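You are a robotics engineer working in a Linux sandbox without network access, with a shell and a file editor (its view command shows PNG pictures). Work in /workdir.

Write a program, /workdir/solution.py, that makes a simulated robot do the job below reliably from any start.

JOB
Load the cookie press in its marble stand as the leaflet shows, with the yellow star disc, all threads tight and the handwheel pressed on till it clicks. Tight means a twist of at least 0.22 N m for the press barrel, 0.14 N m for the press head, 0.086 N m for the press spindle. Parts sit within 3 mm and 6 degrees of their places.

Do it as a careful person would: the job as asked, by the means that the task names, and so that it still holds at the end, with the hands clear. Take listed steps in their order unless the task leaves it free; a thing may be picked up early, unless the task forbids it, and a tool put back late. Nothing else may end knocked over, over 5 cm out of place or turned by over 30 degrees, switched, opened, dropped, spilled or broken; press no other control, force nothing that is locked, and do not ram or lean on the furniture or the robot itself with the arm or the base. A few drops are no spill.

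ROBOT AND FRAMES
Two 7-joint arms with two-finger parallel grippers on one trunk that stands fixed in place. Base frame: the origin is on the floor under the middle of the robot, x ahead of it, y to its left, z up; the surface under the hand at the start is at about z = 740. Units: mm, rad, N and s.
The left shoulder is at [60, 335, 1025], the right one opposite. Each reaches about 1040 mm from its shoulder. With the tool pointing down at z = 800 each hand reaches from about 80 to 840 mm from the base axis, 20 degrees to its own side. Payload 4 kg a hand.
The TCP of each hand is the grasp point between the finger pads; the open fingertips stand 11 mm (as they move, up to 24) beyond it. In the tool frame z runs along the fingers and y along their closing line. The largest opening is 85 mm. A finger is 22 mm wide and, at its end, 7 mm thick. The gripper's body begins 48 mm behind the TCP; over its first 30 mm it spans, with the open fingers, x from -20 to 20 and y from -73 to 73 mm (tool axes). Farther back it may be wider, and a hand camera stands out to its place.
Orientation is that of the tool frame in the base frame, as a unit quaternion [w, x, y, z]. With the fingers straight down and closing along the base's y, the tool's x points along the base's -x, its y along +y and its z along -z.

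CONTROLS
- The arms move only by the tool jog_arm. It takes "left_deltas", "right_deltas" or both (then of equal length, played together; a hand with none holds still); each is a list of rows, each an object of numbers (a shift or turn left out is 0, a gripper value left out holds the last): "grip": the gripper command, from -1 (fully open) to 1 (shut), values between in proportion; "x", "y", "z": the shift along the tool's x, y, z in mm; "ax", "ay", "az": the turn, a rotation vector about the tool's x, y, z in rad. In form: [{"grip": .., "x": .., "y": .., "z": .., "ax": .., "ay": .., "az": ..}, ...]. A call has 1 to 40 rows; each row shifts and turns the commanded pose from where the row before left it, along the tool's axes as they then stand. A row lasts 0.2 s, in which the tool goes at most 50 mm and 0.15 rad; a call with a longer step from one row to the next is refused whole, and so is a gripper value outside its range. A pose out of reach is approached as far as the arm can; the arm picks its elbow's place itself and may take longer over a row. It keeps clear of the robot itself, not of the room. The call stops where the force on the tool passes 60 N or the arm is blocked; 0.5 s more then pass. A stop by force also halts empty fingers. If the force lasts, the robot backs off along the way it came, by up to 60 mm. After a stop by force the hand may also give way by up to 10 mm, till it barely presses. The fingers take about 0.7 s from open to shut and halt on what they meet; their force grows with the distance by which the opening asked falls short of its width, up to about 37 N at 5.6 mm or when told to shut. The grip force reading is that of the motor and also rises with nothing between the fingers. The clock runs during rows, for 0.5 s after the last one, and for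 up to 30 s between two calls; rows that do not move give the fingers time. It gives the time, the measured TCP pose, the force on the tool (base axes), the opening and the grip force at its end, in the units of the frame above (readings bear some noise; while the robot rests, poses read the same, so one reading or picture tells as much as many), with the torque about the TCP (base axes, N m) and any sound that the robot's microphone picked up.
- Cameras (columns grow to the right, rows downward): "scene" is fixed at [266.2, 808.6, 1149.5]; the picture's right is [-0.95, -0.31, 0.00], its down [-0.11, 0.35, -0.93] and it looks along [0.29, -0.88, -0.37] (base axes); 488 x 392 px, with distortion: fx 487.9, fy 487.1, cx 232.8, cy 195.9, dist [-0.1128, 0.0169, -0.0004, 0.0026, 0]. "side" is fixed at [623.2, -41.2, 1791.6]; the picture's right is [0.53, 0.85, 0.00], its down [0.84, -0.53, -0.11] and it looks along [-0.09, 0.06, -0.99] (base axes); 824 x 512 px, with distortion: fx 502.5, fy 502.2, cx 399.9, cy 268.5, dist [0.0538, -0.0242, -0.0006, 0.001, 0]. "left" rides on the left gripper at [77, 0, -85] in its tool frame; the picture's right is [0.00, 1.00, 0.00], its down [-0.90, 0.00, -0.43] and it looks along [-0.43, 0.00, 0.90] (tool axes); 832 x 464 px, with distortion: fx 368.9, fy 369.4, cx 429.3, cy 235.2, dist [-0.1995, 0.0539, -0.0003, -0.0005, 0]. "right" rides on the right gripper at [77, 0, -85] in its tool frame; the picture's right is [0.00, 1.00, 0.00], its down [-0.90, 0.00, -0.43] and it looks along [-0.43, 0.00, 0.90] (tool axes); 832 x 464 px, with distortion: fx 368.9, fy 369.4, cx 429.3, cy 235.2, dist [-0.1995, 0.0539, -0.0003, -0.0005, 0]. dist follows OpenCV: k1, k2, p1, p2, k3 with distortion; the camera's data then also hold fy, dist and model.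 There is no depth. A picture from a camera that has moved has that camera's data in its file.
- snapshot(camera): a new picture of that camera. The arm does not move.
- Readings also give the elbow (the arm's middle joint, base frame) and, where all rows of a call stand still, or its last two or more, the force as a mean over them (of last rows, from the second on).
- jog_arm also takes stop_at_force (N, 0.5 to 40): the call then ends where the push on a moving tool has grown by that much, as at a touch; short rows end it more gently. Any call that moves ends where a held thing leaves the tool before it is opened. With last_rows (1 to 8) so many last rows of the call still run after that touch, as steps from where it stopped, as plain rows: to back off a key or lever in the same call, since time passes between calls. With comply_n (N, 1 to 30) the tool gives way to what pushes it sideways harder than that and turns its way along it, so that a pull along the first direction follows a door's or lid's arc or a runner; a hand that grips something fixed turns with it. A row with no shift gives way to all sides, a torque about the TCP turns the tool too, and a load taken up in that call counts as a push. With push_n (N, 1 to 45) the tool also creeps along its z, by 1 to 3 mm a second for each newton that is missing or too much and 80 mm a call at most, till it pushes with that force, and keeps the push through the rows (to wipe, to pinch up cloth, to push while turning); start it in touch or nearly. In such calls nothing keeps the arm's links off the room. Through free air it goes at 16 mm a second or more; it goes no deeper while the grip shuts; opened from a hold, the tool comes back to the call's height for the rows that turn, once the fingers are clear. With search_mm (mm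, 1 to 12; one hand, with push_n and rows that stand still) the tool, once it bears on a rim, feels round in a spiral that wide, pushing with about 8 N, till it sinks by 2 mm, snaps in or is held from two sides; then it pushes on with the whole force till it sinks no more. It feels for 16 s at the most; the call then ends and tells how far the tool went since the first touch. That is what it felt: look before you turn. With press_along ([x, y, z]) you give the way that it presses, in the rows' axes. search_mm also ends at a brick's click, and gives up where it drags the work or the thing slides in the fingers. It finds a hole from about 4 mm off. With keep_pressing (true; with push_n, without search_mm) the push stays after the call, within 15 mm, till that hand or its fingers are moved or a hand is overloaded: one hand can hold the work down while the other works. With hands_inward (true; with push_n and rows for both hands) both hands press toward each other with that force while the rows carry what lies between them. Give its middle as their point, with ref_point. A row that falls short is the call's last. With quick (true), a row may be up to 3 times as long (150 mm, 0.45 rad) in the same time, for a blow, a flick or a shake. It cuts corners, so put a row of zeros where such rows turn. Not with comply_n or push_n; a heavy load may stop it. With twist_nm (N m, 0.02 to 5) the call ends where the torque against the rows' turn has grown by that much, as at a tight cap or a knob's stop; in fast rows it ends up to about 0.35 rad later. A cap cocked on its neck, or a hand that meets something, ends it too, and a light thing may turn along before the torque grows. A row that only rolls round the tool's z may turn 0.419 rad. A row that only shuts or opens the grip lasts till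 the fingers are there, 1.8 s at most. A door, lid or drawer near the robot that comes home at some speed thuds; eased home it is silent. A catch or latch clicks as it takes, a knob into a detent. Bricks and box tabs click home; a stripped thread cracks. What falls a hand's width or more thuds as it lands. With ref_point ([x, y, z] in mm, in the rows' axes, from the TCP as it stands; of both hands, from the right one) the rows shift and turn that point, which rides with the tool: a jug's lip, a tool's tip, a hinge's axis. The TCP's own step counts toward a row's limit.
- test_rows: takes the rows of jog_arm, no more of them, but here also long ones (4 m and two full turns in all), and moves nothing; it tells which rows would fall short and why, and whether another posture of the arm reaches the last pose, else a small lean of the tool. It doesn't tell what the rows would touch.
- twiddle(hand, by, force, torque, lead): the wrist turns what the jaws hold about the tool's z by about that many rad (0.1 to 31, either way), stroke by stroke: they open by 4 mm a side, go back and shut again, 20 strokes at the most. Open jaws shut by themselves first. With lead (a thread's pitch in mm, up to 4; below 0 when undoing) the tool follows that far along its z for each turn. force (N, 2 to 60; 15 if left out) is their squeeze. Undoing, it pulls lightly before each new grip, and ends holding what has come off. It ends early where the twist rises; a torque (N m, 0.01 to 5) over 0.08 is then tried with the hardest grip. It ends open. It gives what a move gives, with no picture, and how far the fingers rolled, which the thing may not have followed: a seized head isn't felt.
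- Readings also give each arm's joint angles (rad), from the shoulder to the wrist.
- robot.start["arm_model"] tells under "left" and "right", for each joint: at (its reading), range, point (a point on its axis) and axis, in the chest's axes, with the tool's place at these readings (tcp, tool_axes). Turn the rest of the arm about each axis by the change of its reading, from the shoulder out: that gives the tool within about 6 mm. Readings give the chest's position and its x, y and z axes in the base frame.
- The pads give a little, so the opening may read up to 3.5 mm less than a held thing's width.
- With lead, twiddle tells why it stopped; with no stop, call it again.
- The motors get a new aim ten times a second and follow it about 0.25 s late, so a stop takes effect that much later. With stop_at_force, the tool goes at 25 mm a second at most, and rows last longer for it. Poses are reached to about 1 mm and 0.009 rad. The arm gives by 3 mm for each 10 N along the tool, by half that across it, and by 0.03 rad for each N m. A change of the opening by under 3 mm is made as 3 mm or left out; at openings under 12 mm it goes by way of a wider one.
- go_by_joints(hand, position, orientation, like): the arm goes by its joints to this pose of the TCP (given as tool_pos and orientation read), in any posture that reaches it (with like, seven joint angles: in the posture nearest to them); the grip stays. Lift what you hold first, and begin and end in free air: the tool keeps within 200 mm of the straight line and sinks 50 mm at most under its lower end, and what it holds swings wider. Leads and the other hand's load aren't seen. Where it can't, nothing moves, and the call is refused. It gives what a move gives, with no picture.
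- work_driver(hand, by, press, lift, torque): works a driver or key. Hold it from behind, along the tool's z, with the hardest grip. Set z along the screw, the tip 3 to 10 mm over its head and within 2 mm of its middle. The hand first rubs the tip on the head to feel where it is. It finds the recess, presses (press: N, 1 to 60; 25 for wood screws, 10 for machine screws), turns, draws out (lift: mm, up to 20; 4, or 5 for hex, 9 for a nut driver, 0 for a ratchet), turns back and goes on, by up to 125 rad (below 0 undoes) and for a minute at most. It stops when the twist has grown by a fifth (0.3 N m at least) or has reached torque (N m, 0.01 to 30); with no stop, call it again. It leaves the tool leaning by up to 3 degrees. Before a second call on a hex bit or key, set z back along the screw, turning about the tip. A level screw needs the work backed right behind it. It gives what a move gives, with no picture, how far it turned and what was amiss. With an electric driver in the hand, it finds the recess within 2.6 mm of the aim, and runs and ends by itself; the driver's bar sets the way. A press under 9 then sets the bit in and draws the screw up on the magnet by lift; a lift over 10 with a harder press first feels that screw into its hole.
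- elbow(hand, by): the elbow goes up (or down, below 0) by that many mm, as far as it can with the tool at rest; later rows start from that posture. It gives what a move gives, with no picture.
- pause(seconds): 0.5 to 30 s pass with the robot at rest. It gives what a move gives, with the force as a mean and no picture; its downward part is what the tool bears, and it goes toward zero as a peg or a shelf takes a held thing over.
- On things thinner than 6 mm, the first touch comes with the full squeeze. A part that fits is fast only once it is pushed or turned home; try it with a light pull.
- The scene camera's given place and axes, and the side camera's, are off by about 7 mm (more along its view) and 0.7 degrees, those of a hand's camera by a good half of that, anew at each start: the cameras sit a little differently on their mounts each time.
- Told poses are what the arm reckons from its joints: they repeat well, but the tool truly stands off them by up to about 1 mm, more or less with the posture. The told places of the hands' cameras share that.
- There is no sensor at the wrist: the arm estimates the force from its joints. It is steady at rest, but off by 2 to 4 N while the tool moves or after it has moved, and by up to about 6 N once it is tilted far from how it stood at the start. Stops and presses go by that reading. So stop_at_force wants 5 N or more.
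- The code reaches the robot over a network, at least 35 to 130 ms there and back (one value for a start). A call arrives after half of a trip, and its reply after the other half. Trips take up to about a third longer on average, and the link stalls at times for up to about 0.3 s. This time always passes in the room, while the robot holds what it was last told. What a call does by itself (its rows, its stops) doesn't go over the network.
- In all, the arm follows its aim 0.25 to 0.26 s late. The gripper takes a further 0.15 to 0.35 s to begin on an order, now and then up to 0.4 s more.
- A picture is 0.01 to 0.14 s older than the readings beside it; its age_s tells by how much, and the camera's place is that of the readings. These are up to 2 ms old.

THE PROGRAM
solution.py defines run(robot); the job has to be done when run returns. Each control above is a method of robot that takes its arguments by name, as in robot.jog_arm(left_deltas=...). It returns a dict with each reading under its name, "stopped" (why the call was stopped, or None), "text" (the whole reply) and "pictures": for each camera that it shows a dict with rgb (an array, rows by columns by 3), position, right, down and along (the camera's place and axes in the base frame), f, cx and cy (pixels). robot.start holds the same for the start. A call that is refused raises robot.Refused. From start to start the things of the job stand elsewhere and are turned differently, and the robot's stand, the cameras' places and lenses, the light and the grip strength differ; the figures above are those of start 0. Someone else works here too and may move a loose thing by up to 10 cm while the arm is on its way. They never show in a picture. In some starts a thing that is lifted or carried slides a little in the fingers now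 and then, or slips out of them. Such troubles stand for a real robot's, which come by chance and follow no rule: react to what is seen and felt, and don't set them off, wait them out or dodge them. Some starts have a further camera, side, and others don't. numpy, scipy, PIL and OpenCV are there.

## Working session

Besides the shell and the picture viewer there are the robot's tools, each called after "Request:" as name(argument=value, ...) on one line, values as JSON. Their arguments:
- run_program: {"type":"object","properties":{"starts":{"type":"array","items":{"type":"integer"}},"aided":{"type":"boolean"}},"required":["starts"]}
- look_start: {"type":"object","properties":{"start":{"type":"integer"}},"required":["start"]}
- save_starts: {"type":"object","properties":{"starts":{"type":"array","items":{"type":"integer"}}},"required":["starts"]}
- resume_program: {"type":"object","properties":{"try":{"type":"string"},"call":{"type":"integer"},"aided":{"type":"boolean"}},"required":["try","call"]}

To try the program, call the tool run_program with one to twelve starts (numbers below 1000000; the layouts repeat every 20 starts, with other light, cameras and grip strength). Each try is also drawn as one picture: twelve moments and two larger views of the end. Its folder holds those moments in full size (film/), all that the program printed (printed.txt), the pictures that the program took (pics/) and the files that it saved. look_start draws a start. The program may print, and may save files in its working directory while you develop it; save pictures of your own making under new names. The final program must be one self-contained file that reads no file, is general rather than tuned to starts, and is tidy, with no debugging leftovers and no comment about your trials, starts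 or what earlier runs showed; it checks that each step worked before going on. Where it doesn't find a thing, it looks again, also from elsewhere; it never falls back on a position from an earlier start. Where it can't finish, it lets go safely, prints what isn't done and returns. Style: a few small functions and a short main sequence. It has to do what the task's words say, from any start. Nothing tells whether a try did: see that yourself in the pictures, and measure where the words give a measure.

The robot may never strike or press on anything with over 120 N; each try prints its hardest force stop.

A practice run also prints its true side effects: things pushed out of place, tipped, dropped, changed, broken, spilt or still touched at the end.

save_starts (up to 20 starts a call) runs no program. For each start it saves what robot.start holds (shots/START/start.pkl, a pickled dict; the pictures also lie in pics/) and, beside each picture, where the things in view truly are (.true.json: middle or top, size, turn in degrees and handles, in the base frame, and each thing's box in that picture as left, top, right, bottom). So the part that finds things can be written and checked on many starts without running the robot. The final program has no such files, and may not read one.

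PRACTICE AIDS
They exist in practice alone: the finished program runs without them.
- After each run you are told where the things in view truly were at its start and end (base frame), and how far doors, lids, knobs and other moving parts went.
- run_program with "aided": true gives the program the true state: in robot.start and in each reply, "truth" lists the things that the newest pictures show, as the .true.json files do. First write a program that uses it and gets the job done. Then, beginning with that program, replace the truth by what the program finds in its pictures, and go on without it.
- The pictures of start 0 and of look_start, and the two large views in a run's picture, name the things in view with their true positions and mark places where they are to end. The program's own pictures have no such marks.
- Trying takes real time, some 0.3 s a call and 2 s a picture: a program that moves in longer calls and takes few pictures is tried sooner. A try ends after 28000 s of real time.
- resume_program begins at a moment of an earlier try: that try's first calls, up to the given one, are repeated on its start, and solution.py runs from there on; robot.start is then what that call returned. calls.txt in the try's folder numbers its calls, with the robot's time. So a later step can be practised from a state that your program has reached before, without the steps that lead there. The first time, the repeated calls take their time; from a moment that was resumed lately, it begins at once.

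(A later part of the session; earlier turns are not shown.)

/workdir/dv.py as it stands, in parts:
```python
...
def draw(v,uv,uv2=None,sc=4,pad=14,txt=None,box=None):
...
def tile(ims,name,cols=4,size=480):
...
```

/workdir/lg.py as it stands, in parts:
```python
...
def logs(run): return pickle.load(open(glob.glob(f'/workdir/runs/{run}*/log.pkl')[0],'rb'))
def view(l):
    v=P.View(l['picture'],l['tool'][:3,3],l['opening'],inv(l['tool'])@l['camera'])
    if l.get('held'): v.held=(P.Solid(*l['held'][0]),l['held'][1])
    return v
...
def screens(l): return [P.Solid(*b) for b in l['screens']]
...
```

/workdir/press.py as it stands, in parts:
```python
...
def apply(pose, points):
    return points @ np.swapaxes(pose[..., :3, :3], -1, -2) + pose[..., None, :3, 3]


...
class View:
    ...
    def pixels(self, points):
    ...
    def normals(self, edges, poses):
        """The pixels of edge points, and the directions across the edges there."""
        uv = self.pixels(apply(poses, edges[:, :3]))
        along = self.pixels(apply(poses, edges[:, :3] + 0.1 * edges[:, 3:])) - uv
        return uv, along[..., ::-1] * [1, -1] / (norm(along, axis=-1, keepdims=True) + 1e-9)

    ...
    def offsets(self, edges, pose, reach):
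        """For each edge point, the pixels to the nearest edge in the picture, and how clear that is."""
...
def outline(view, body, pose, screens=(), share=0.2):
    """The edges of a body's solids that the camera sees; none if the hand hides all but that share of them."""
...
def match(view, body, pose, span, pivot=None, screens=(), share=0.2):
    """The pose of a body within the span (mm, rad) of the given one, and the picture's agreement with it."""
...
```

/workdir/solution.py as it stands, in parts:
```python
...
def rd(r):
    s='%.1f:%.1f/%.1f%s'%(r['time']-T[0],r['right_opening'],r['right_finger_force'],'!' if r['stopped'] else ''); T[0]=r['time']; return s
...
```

Request:
run_program(starts=[7,3,11], aided=true)

```text
start 7: the program ran to its end; ended at 420 s after 283 calls; force stops 0; side effects: none; picture: runs/015_start7/film.png
truly, at the start (base frame, mm): marble stand middle [742.0, -2.0, 756.0], turned -167.0 degrees; nose ring middle [584.0, 212.0, 756.0], turned -96.0 degrees; star disc middle [569.0, -290.0, 758.0], turned -86.0 degrees; cocoa dough middle [694.0, -282.0, 757.0], turned -86.0 degrees; vanilla dough middle [699.0, -362.0, 757.0], turned -86.0 degrees; cherry dough middle [689.0, -202.0, 757.0], turned -86.0 degrees; press piston middle [658.0, 204.0, 762.0], turned -96.0 degrees; press barrel middle [733.0, 196.0, 801.0], turned -96.0 degrees; press head middle [647.0, 281.0, 757.0], turned -96.0 degrees; press spindle middle [748.0, 330.0, 791.0], turned -96.0 degrees; press handwheel middle [595.0, 357.0, 758.0], turned -96.0 degrees; flower disc middle [564.0, -210.0, 758.0], turned -86.0 degrees; press tray middle [666.0, 274.0, 762.0], turned -96.0 degrees; diamond disc middle [575.0, -370.0, 758.0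], turned -86.0 degrees; dough tray middle [644.0, -285.0, 748.0], turned -86.0 degrees
truly, at the end (base frame, mm): marble stand middle [742.0, -2.0, 756.0], turned -167.0 degrees; nose ring middle [584.0, 212.0, 756.0], turned -96.0 degrees; star disc middle [569.0, -290.0, 758.0], turned -86.0 degrees; cocoa dough middle [696.0, -283.0, 757.0], turned -86.0 degrees; vanilla dough middle [702.0, -363.0, 757.0], turned -93.0 degrees; cherry dough middle [691.0, -202.0, 757.0], turned -79.0 degrees; press piston middle [658.0, 204.0, 762.0], turned -96.0 degrees; press barrel middle [733.0, 196.0, 801.0], turned -96.0 degrees; press head middle [647.0, 281.0, 757.0], turned -96.0 degrees; press spindle middle [748.0, 330.0, 791.0], turned -96.0 degrees; press handwheel middle [595.0, 357.0, 758.0], turned -96.0 degrees; dough tray middle [644.0, -285.0, 748.0], turned -86.0 degrees; flower disc middle [564.0, -210.0, 758.0], turned -86.0 degrees; diamond disc middle [574.0, -370.0, 758.0], turned -86.0 degrees; press tray middle [666.0, 274.0, 762.0], turned -96.0 degrees; leaflet middle [956.0, -95.0, 873.0], turned -91.0 degrees
34.7/0.6 | 41.3 1.8:33.1/0.8 | 41.3 1.8:33.5/0.8 | 41.7 1.8:32.8/1.6 | 41.0 1.6:33.1/1.3 | 41.0 1.7:33.1/1.5 | 41.3 1.6:33.5/0.7
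co 41.3 1.8:32.8/1.7 | 41.0 1.8:33.1/1.6 | 41.0 1.8:33.1/1.8 | 41.3 1.7:33.1/1.0 | 41.3 1.8:32.8/1.0 | 41.0 1.8:32.8/1.3 | 41.0 1.7:33.1/1.7 | 41.3 1.8:33.1/1.2
co 41.3 1.7:33.5/1.2 | 41.7 1.8:32.8/1.4 | 41.0 1.8:33.1/1.4 | 41.0 1.7:33.1/1.1 | 41.3 1.8:33.5/0.6 | 41.3 1.7:33.1/0.8 | 41.3 1.8:33.5/1.2 | 41.7 1.8:32.8/2.0
co 41.0 1.8:33.1/1.4 | 41.0 1.8:33.1/1.1 | 41.3 2.7:33.9/1.1 | 41.3 2.5:34.3/1.1 | 41.3 1.7:33.5/0.8 | 41.3 1.8:32.8/1.7 | 41.0 1.8:32.8/1.5 | 41.0 1.9:33.1/1.2
 146.1 [22] scan vanilla dough 0 (699.8 -362.4 742.4 yaw 0.0) 0.70
 154.3 [27] hover vanilla dough [-1.01 0.10 0.49 | 0.00 0.00 -0.00] 0.81
va 41.3 1.8:32.8/1.7 | 41.7 1.8:33.1/2.0 | 41.0 1.8:32.4/2.7 | 41.3 1.8:32.8/2.0 | 41.7 1.6:33.1/1.6 | 41.0 1.7:32.4/2.7 | 41.3 1.8:32.8/1.5 | 41.0 1.8:33.1/1.2
va 41.0 1.8:32.8/2.3 | 41.3 1.6:32.8/2.0 | 41.0 1.7:33.1/1.6 | 41.0 1.8:32.4/2.0 | 41.3 1.6:32.8/1.9 | 41.0 1.7:33.1/1.5 | 41.3 1.8:32.4/1.9 | 41.3 1.6:32.8/1.4
va 41.0 1.8:33.1/1.0 | 41.0 1.6:32.4/2.4 | 41.3 1.7:32.8/2.1 | 41.0 1.6:33.1/1.1 | 41.0 1.8:32.4/2.6 | 41.3 1.8:32.8/1.6 | 41.7 1.8:32.8/1.7 | 41.0 1.8:32.4/2.0
va 41.3 1.8:32.8/2.2 | 41.7 1.8:32.8/2.0 | 41.0 1.7:33.1/1.7 | 41.0 1.8:32.4/1.5 | 41.3 1.8:32.8/1.6 | 40.6 1.8:32.8/1.5 | 41.0 1.8:32.4/2.1 | 41.3 1.7:32.8/1.7
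va 41.7 1.8:32.8/1.0 | 41.0 1.6:33.1/1.2 | 41.0 1.8:32.4/1.9 | 41.3 1.8:32.8/2.1 | 41.0 1.5:32.8/1.6 | 41.0 1.8:32.4/2.2 | 41.3 1.8:32.8/1.8 | 41.7 1.7:32.8/1.6
 279.1 [34] scan cherry dough 0 (688.2 -203.1 746.1 yaw -0.0) 0.78
 287.0 [39] hover cherry dough [0.31 1.09 0.53 | 0.00 0.00 -0.00] 0.75
ch 55.0 1.8:33.1/1.5 | 53.8 2.0:33.5/1.9 | 54.2 1.8:32.8/2.3 | 53.4 1.7:33.1/1.4 | 53.8 1.8:33.5/1.8 | 53.8 1.8:33.5/1.3 | 54.2 1.8:33.1/1.9 | 53.4 2.0:33.1/1.4
ch 53.8 2.0:33.5/1.1 | 54.2 2.0:33.5/1.6 | 54.2 1.8:33.1/1.8 | 53.4 1.8:33.1/1.6 | 53.8 1.8:33.5/1.3 | 54.2 1.8:33.5/1.5 | 54.2 2.0:32.8/1.6 | 53.8 1.8:33.1/1.9
ch 53.8 1.9:33.5/1.4 | 54.2 1.7:32.8/2.1 | 53.4 2.0:33.1/1.6 | 53.8 1.8:33.1/1.4 | 53.8 1.7:33.5/1.1 | 54.2 1.8:32.8/1.7 | 53.4 1.8:33.1/1.7 | 53.8 2.0:33.1/1.7
ch 54.2 2.7:34.3/0.9 | 54.2 1.7:32.8/2.3 | 54.2 1.8:33.1/1.1 | 53.8 1.8:33.1/0.9 | 53.8 1.9:33.1/1.1 | 54.2 2.7:34.3/1.5 | 53.8 2.6:34.3/0.1 | 54.2 2.0:32.8/1.9
ch 55.0 2.0:32.8/1.4 | 53.8 2.0:33.1/1.0 | 53.8 1.8:33.1/1.1 | 54.2 2.5:34.3/1.0 | 54.2 1.8:33.5/1.4 | 54.2 1.8:32.8/1.8 | 53.4 1.9:33.1/1.5 | 53.8 2.0:33.1/0.9

start 3: the program ran to its end; ended at 410 s after 283 calls; force stops 0; side effects: none; picture: runs/015_start3/film.png
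truly, at the start (base frame, mm): marble stand middle [598.0, 42.0, 756.0], turned -102.0 degrees; nose ring middle [458.0, 252.0, 756.0], turned -102.0 degrees; star disc middle [453.0, -255.0, 758.0], turned -83.0 degrees; cocoa dough middle [577.0, -239.0, 757.0], turned -83.0 degrees; vanilla dough middle [587.0, -318.0, 757.0], turned -83.0 degrees; cherry dough middle [567.0, -160.0, 757.0], turned -83.0 degrees; press piston middle [531.0, 236.0, 762.0], turned -102.0 degrees; press barrel middle [605.0, 220.0, 801.0], turned -102.0 degrees; press head middle [528.0, 313.0, 757.0], turned -102.0 degrees; press spindle middle [633.0, 352.0, 791.0], turned -102.0 degrees; press handwheel middle [484.0, 394.0, 758.0], turned -102.0 degrees; flower disc middle [443.0, -175.0, 758.0], turned -83.0 degrees; dough tray middle [527.0, -245.0, 748.0], turned -83.0 degrees; press tray middle [546.0, 304.0, 762.0], turned -102.0 degrees; diamond disc middle [463.0, -334.0, 758.0], turned -83.0 degrees
truly, at the end (base frame, mm): marble stand middle [598.0, 42.0, 756.0], turned -102.0 degrees; nose ring middle [458.0, 252.0, 756.0], turned -102.0 degrees; star disc middle [453.0, -255.0, 758.0], turned -83.0 degrees; cocoa dough middle [574.0, -239.0, 757.0], turned -80.0 degrees; vanilla dough middle [587.0, -318.0, 757.0], turned -89.0 degrees; cherry dough middle [566.0, -160.0, 757.0], turned -82.0 degrees; press piston middle [531.0, 236.0, 762.0], turned -102.0 degrees; press barrel middle [605.0, 220.0, 801.0], turned -102.0 degrees; press head middle [528.0, 313.0, 757.0], turned -102.0 degrees; press spindle middle [633.0, 352.0, 791.0], turned -102.0 degrees; press handwheel middle [484.0, 394.0, 758.0], turned -102.0 degrees; dough tray middle [527.0, -245.0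, 748.0], turned -83.0 degrees; flower disc middle [443.0, -175.0, 758.0], turned -83.0 degrees; diamond disc middle [463.0, -334.0, 758.0], turned -83.0 degrees; leaflet middle [870.0, -14.0, 873.0], turned -89.0 degrees; press tray middle [546.0, 304.0, 762.0], turned -102.0 degrees
3/0.7 | 41.1 1.8:31.8/2.5 | 40.7 1.8:33.3/1.3 | 41.1 2.0:31.8/2.6 | 40.7 1.5:33.3/1.3 | 41.1 1.6:33.7/2.0 | 41.1 1.8:32.9/2.0
co 40.7 1.7:33.3/0.8 | 40.7 2.3:34.8/0.5 | 40.7 1.7:33.3/1.6 | 40.7 1.5:33.3/1.1 | 41.1 1.8:31.8/2.4 | 40.7 1.8:33.3/0.6 | 41.1 1.6:33.7/1.1 | 41.4 1.8:32.9/1.6
co 40.7 1.8:33.3/1.3 | 41.1 1.5:33.7/1.1 | 41.1 1.5:32.9/1.5 | 40.7 1.8:33.3/1.0 | 41.1 1.7:33.3/1.3 | 41.1 1.9:31.8/2.6 | 40.7 1.5:33.3/1.8 | 40.7 2.3:34.8/0.1
co 40.7 1.5:33.3/1.7 | 40.7 1.6:33.3/1.4 | 41.1 2.0:31.8/2.3 | 40.7 1.8:33.3/1.0 | 41.1 1.8:33.7/1.1 | 41.4 1.7:32.9/1.6 | 40.7 1.7:33.3/1.5 | 41.1 1.7:33.7/0.5
 139.7 [22] scan vanilla dough 0 (586.7 -318.5 742.7 yaw 0.0) 0.69
 147.5 [27] hover vanilla dough [-0.26 0.18 0.26 | -0.00 -0.00 -0.00] 0.66
va 41.1 1.8:33.3/1.8 | 40.7 1.8:32.9/2.3 | 41.1 1.8:33.3/1.8 | 40.7 2.0:31.8/2.9 | 40.7 1.8:33.3/1.3 | 41.1 1.8:32.9/2.1 | 41.4 1.8:33.3/1.9 | 40.7 2.0:32.9/1.6
va 41.4 1.6:33.3/1.4 | 40.7 1.8:32.9/2.1 | 41.1 1.8:32.9/1.8 | 40.7 2.0:32.6/2.4 | 41.1 1.8:32.9/1.8 | 41.4 2.8:32.9/2.2 | 40.0 1.7:32.6/1.9 | 41.1 1.7:32.9/1.8
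va 40.7 1.7:32.6/2.6 | 41.1 1.7:32.9/1.7 | 41.4 1.7:33.3/1.7 | 40.7 1.7:32.6/2.0 | 41.1 1.7:32.9/1.6 | 40.7 1.5:33.3/1.4 | 41.1 1.9:32.6/1.9 | 41.4 1.7:32.9/1.8
va 40.7 2.1:32.6/1.6 | 41.1 1.7:32.9/1.7 | 40.7 1.9:34.4/0.1 | 41.1 1.7:32.9/1.6 | 40.7 1.7:33.3/1.1 | 40.7 1.8:32.6/1.9 | 41.4 1.7:32.9/1.0 | 40.7 1.5:33.3/1.2
va 41.1 1.7:32.9/1.7 | 41.4 1.7:32.9/1.1 | 40.7 1.7:32.6/1.7 | 41.1 1.7:32.9/1.5 | 40.7 1.7:33.3/1.1 | 40.7 1.7:32.6/1.8 | 41.1 1.7:32.9/1.4 | 40.7 1.7:31.8/2.7
 273.3 [34] scan cherry dough 0 (566.4 -160.1 745.9 yaw -0.0) 0.67
 281.7 [39] hover cherry dough [0.42 0.65 0.54 | 0.00 -0.00 -0.00] 0.48
ch 54.8 2.1:33.7/1.5 | 54.4 1.7:33.3/2.3 | 53.6 1.7:33.7/1.4 | 54.0 2.1:32.6/2.7 | 54.0 1.7:33.7/1.6 | 54.4 1.7:33.3/1.4 | 54.0 1.9:33.7/1.5 | 54.4 1.9:32.9/2.8
ch 54.4 1.7:33.3/1.5 | 54.0 1.7:33.7/1.9 | 54.4 2.0:32.9/1.9 | 54.4 1.8:33.3/1.9 | 54.0 2.0:33.7/1.3 | 54.4 2.0:32.9/2.6 | 54.4 1.8:33.3/2.0 | 54.0 1.7:33.7/1.3
ch 54.4 2.1:32.6/2.6 | 54.0 1.7:33.7/1.3 | 54.4 1.9:33.3/2.3 | 54.0 1.9:33.7/1.9 | 54.0 1.7:33.7/1.3 | 54.4 1.8:33.3/1.6 | 54.0 1.7:33.7/1.8 | 54.4 1.8:33.7/2.0
ch 54.4 1.8:33.3/1.3 | 54.0 1.8:33.7/1.4 | 54.4 2.0:33.3/1.9 | 53.6 2.0:33.7/1.3 | 54.0 2.7:34.8/0.2 | 53.6 1.8:33.3/2.1 | 54.0 1.8:33.7/1.1 | 54.4 1.8:33.3/2.0
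ch 54.0 1.9:33.7/1.7 | 54.4 1.7:33.7/1.2 | 54.4 1.8:33.3/1.8 | 54.0 2.1:33.7/1.8 | 54.4 2.0:32.9/2.4 | 54.4 1.8:33.3/1.5 | 54.0 1.8:33.7/1.4 | 54.0 2.0:31.8/3.2

start 11: the program ran to its end; ended at 445 s after 292 calls; force stops 0; side effects: none; picture: runs/015_start11/film.png
truly, at the start (base frame, mm): marble stand middle [631.0, 59.0, 756.0], turned -94.0 degrees; nose ring middle [610.0, 226.0, 756.0], turned -81.0 degrees; star disc middle [570.0, -255.0, 758.0], turned -79.0 degrees; cocoa dough middle [692.0, -231.0, 757.0], turned -79.0 degrees; vanilla dough middle [707.0, -310.0, 757.0], turned -79.0 degrees; cherry dough middle [677.0, -153.0, 757.0], turned -79.0 degrees; press piston middle [684.0, 238.0, 762.0], turned -81.0 degrees; press barrel middle [758.0, 249.0, 801.0], turned -81.0 degrees; press head middle [653.0, 309.0, 757.0], turned -81.0 degrees; press spindle middle [738.0, 382.0, 791.0], turned -81.0 degrees; press handwheel middle [583.0, 369.0, 758.0], turned -81.0 degrees; press tray middle [674.0, 307.0, 762.0], turned -81.0 degrees; flower disc middle [555.0, -176.0, 758.0], turned -79.0 degrees; dough tray middle [643.0, -241.0, 748.0], turned -79.0 degrees; diamond disc middle [584.0, -333.0, 758.0], turned -79.0 degrees
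truly, at the end (base frame, mm): marble stand middle [631.0, 59.0, 756.0], turned -94.0 degrees; nose ring middle [610.0, 226.0, 756.0], turned -81.0 degrees; star disc middle [570.0, -255.0, 758.0], turned -79.0 degrees; cocoa dough middle [694.0, -232.0, 757.0], turned -81.0 degrees; vanilla dough middle [649.0, -293.0, 757.0], turned -84.0 degrees; cherry dough middle [678.0, -153.0, 757.0], turned -74.0 degrees; press piston middle [684.0, 238.0, 762.0], turned -81.0 degrees; press barrel middle [758.0, 249.0, 801.0], turned -81.0 degrees; press head middle [653.0, 309.0, 757.0], turned -81.0 degrees; press spindle middle [738.0, 382.0, 791.0], turned -81.0 degrees; press handwheel middle [583.0, 369.0, 758.0], turned -81.0 degrees; dough tray middle [643.0, -241.0, 748.0], turned -79.0 degrees; flower disc middle [555.0, -176.0, 758.0], turned -79.0 degrees; diamond disc middle [584.0, -333.0, 758.0], turned -79.0 degrees; press tray middle [674.0, 307.0, 762.0], turned -81.0 degrees; leaflet middle [962.0, 104.0, 873.0], turned -91.0 degrees
.2 | 40.7 1.9:33.2/1.2 | 41.1 2.0:31.9/2.5 | 40.7 1.7:33.2/1.2 | 41.1 2.1:31.9/1.9 | 40.7 1.8:33.2/1.6 | 41.1 1.7:33.7/1.6 | 41.6 1.8:32.8/1.6
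co 40.7 1.9:33.2/1.4 | 41.1 1.8:31.9/1.8 | 41.1 2.0:31.9/2.6 | 40.7 1.8:33.2/1.2 | 41.1 2.1:33.2/1.6 | 41.1 2.0:32.3/1.8 | 41.1 1.6:33.7/1.2 | 41.1 2.2:32.8/1.4
co 40.7 1.8:33.2/1.1 | 41.1 2.5:34.8/0.7 | 41.1 1.9:33.7/1.0 | 41.6 1.8:32.8/1.3 | 40.7 1.9:33.2/1.4 | 41.1 1.8:33.7/1.1 | 41.1 1.9:32.8/1.4 | 40.7 1.8:33.2/0.8
 153.7 [22] scan vanilla dough 0 (707.9 -310.2 742.7 yaw 0.0) 0.62
 161.8 [27] hover vanilla dough [2.10 -10.28 -0.05 | 0.00 0.00 0.00] 0.07
 165.6 [31] scan vanilla dough 1 (645.8 -293.9 743.9 yaw -0.0) 0.71
 173.3 [36] hover vanilla dough [-0.22 0.07 0.24 | -0.00 -0.00 -0.00] 0.63
va 41.1 1.8:32.8/2.0 | 41.6 1.8:33.2/2.2 | 40.7 1.8:32.8/1.8 | 41.6 1.8:33.2/1.9 | 40.7 1.7:32.8/1.8 | 41.6 1.8:33.2/2.0 | 40.7 1.9:32.8/2.2 | 41.6 1.6:33.2/1.7
va 40.7 1.8:32.8/1.9 | 41.6 1.6:33.2/1.5 | 40.7 1.7:32.8/2.4 | 41.1 1.9:33.2/1.4 | 40.7 1.8:32.8/2.1 | 41.1 1.9:33.2/1.9 | 40.7 1.9:32.8/2.2 | 41.1 1.8:33.2/1.7
va 40.7 2.1:32.8/2.3 | 41.1 1.8:33.2/2.1 | 40.7 1.8:32.8/2.2 | 41.1 1.8:33.2/1.7 | 40.7 1.8:32.8/2.0 | 41.1 1.9:33.2/1.8 | 40.7 1.8:32.8/1.7 | 41.1 1.9:33.2/1.5
va 40.7 1.8:32.8/2.0 | 41.1 2.0:33.2/2.3 | 40.7 2.0:31.9/2.7 | 40.7 1.6:33.2/1.2 | 41.1 1.8:32.8/1.9 | 41.6 1.7:33.2/1.9 | 40.7 1.8:32.8/2.1 | 41.6 1.8:33.2/1.9
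va 40.7 1.8:32.8/2.1 | 41.6 1.9:33.2/1.0 | 40.7 1.8:32.8/1.9 | 41.6 1.9:33.2/1.4 | 40.7 1.8:32.8/2.1 | 41.1 1.8:33.2/1.6 | 40.7 2.0:32.3/2.1 | 41.1 1.8:32.8/1.7
 302.4 [43] scan cherry dough 0 (676.7 -152.9 745.2 yaw -0.0) 0.69
 310.5 [48] hover cherry dough [0.80 -0.20 0.68 | -0.00 -0.00 -0.00] 0.48
ch 54.8 1.9:33.2/1.5 | 53.9 1.8:33.7/1.4 | 54.3 1.8:33.2/1.4 | 53.9 2.0:33.2/1.1 | 54.3 1.8:33.7/0.7 | 54.3 1.9:33.2/1.6 | 53.9 1.8:33.7/1.5 | 54.3 2.0:32.3/2.4
ch 53.9 1.8:33.7/1.4 | 54.3 1.8:33.2/1.4 | 53.9 2.2:33.2/1.2 | 54.3 2.3:32.3/2.3 | 53.9 2.0:32.3/2.4 | 53.9 2.3:31.9/2.4 | 53.7 1.8:33.2/0.9 | 53.9 2.2:32.3/2.3
ch 53.9 1.8:32.3/2.6 | 53.9 1.9:33.7/1.2 | 54.3 1.8:32.8/1.5 | 53.7 2.1:33.2/1.5 | 53.9 1.8:33.2/1.4 | 54.3 2.7:33.7/0.1 | 53.7 1.8:33.2/1.4 | 53.9 1.8:33.2/0.6
ch 54.3 1.8:33.7/1.4 | 54.3 1.8:32.8/1.2 | 53.9 2.1:33.2/1.0 | 53.9 1.8:33.2/0.8 | 54.3 1.8:32.8/1.5 | 54.3 1.8:32.8/1.0 | 53.9 1.8:33.2/1.3 | 53.9 1.8:33.2/1.3
ch 54.3 1.9:32.8/0.5 | 54.8 1.8:32.8/1.0 | 53.9 1.8:33.2/0.9 | 53.9 2.1:33.7/1.1 | 54.3 1.8:32.8/0.5 | 54.8 1.8:32.8/0.9 | 53.9 2.1:33.2/1.3 | 53.9 1.8:33.7/1.2
```

```bash
cd /workdir && cat > t_prof2.py <<'E'
"""Fit profile vertices on logged views whose height is known."""
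import sys,numpy as np,lg,dv,press as P
from scipy.optimize import least_squares
def fit(S,items,fixz=(),show=None,free=2):
    obs=[]
    for l in items:
        v=lg.view(l); p=l['pose'].copy()
        if 'z' in l: p[2,3]=l['z']
        p,sc=P.match(v,[S],p,(2,2,.01,0,0,.02*bool(S.hexagon)),screens=lg.screens(l))
        e=P.outline(v,[S],p,lg.screens(l))
        if e is not None and sc>.3: obs.append([v,p,e,l])
    verts=np.array(list(S.outer)+list(S.bore),float); no=len(S.outer); nv=len(verts)
    def assign(E):
        idx=[];rd=[]
        for e in E:
            rr=np.hypot(e[0],e[1]); fl=max(abs(e[1]),.5*abs(e[1])+.866*abs(e[0]))
            R=np.array([fl if (S.hexagon==('outer' if i<no else 'bore')) else rr for i in range(nv)])
            d=abs(R-verts[:,0])+(abs(e[2]-verts[:,1]) if abs(e[5])<.5 else 1e-4*abs(e[2]-verts[:,1]))
            i=int(np.argmin(d)); idx.append(i if d[i]<.08 else -1); rd.append([e[0]/max(verts[i,0],1),e[1]/max(verts[i,0],1),0])
        return np.array(idx),np.array(rd)
    A=[assign(o[2]) for o in obs]; x=np.zeros(2*nv+2*len(obs))
    def edges(x,k):
        E=obs[k][2].copy(); idx,rd=A[k]; d=np.vstack([x[:2*nv].reshape(-1,2),[0,0]])[idx]
        E[:,:3]+=rd*d[:,:1]; E[:,2]+=d[:,1]; E[:,:2]+=x[2*nv+2*k:][:2]; return E
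    pri=np.r_[np.c_[np.full(nv,.3),[100 if z in fixz else .3 for z in verts[:,1]]].ravel(),np.full(2*len(obs),.05)]
    for reach in(3,2.5,2,1.5,1.5,1.5):
        F=[]
        for k,o in enumerate(obs):
            E=edges(x,k); uv,n=o[0].normals(E,o[1]); off,cl=o[0].offsets(E,o[1],reach); F.append((uv+n*off[:,None],n,np.sqrt(cl)))
        res=lambda x:np.concatenate([((o[0].pixels(P.apply(o[1],edges(x,k)[:,:3]))-F[k][0])*F[k][1]).sum(1)*F[k][2] for k,o in enumerate(obs)]+[x*pri])
        x=least_squares(res,x,loss='soft_l1',f_scale=.3).x
    V=(verts+x[:2*nv].reshape(-1,2)).round(2).tolist(); print(len(obs),'views',V[:no],V[no:])
    if show: dv.tile([dv.draw(o[0],o[0].pixels(P.apply(o[1],edges(x,k)[::2,:3])),sc=400,txt=o[3]['tag']) for k,o in enumerate(obs)][:show],'prof',cols=4,size=400)
def along(S,items,span=(4,4,4,0,0,0)):
    for l in items:
        v=lg.view(l); p=l['pose'].copy(); p[2,3]=l.get('z',p[2,3])
        q,sc=P.match(v,[S],p,span,screens=lg.screens(l)); print('  ',l['tag'],'dz %.2f'%(q[2,3]-p[2,3]),'score %.2f'%sc)
if __name__=='__main__':
    items=[dict(l,z=744) for r in('011_start4','011_start7','015_start3','015_start11') for l in lg.logs(r) if l['tag'].split()[0] in('hover','around','closed') and 'dough' in l['tag'] and l['score']>.4 and not(r=='011_start7' and 'closed' in l['tag'])]
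    S=P.Solid([(15.8,0),(17.8,2),(17.8,24),(15.8,26)])
    fit(S,items,fixz=(0,26),show=12); fit(S,[l for l in items if 'hover' not in l['tag']],fixz=(0,26)); along(S,items)
E
python3 t_prof2.py
```

```text
17 views [[15.8, 0.0], [17.73, 2.16], [17.77, 23.27], [15.53, 26.0]] []
7 views [[15.8, 0.0], [17.64, 2.16], [17.75, 23.38], [15.49, 26.0]] []
   hover cocoa dough dz -1.70 score 0.74
   around cocoa dough dz -1.75 score 0.74
   closed cocoa dough dz -3.30 score 0.61
   hover vanilla dough dz -1.28 score 0.74
   around vanilla dough dz -1.08 score 0.73
   closed vanilla dough dz -1.83 score 0.48
   hover cherry dough dz -1.34 score 0.75
   around cherry dough dz -1.37 score 0.67
   closed cherry dough dz 0.04 score 0.53
   hover cocoa dough dz -1.55 score 0.78
   around cocoa dough dz -0.93 score 0.72
   hover cocoa dough dz -1.20 score 0.62
   hover vanilla dough dz -1.15 score 0.64
   hover cherry dough dz -0.60 score 0.49
   hover cocoa dough dz -1.06 score 0.63
   hover vanilla dough dz -1.08 score 0.63
   hover cherry dough dz -0.62 score 0.50
```

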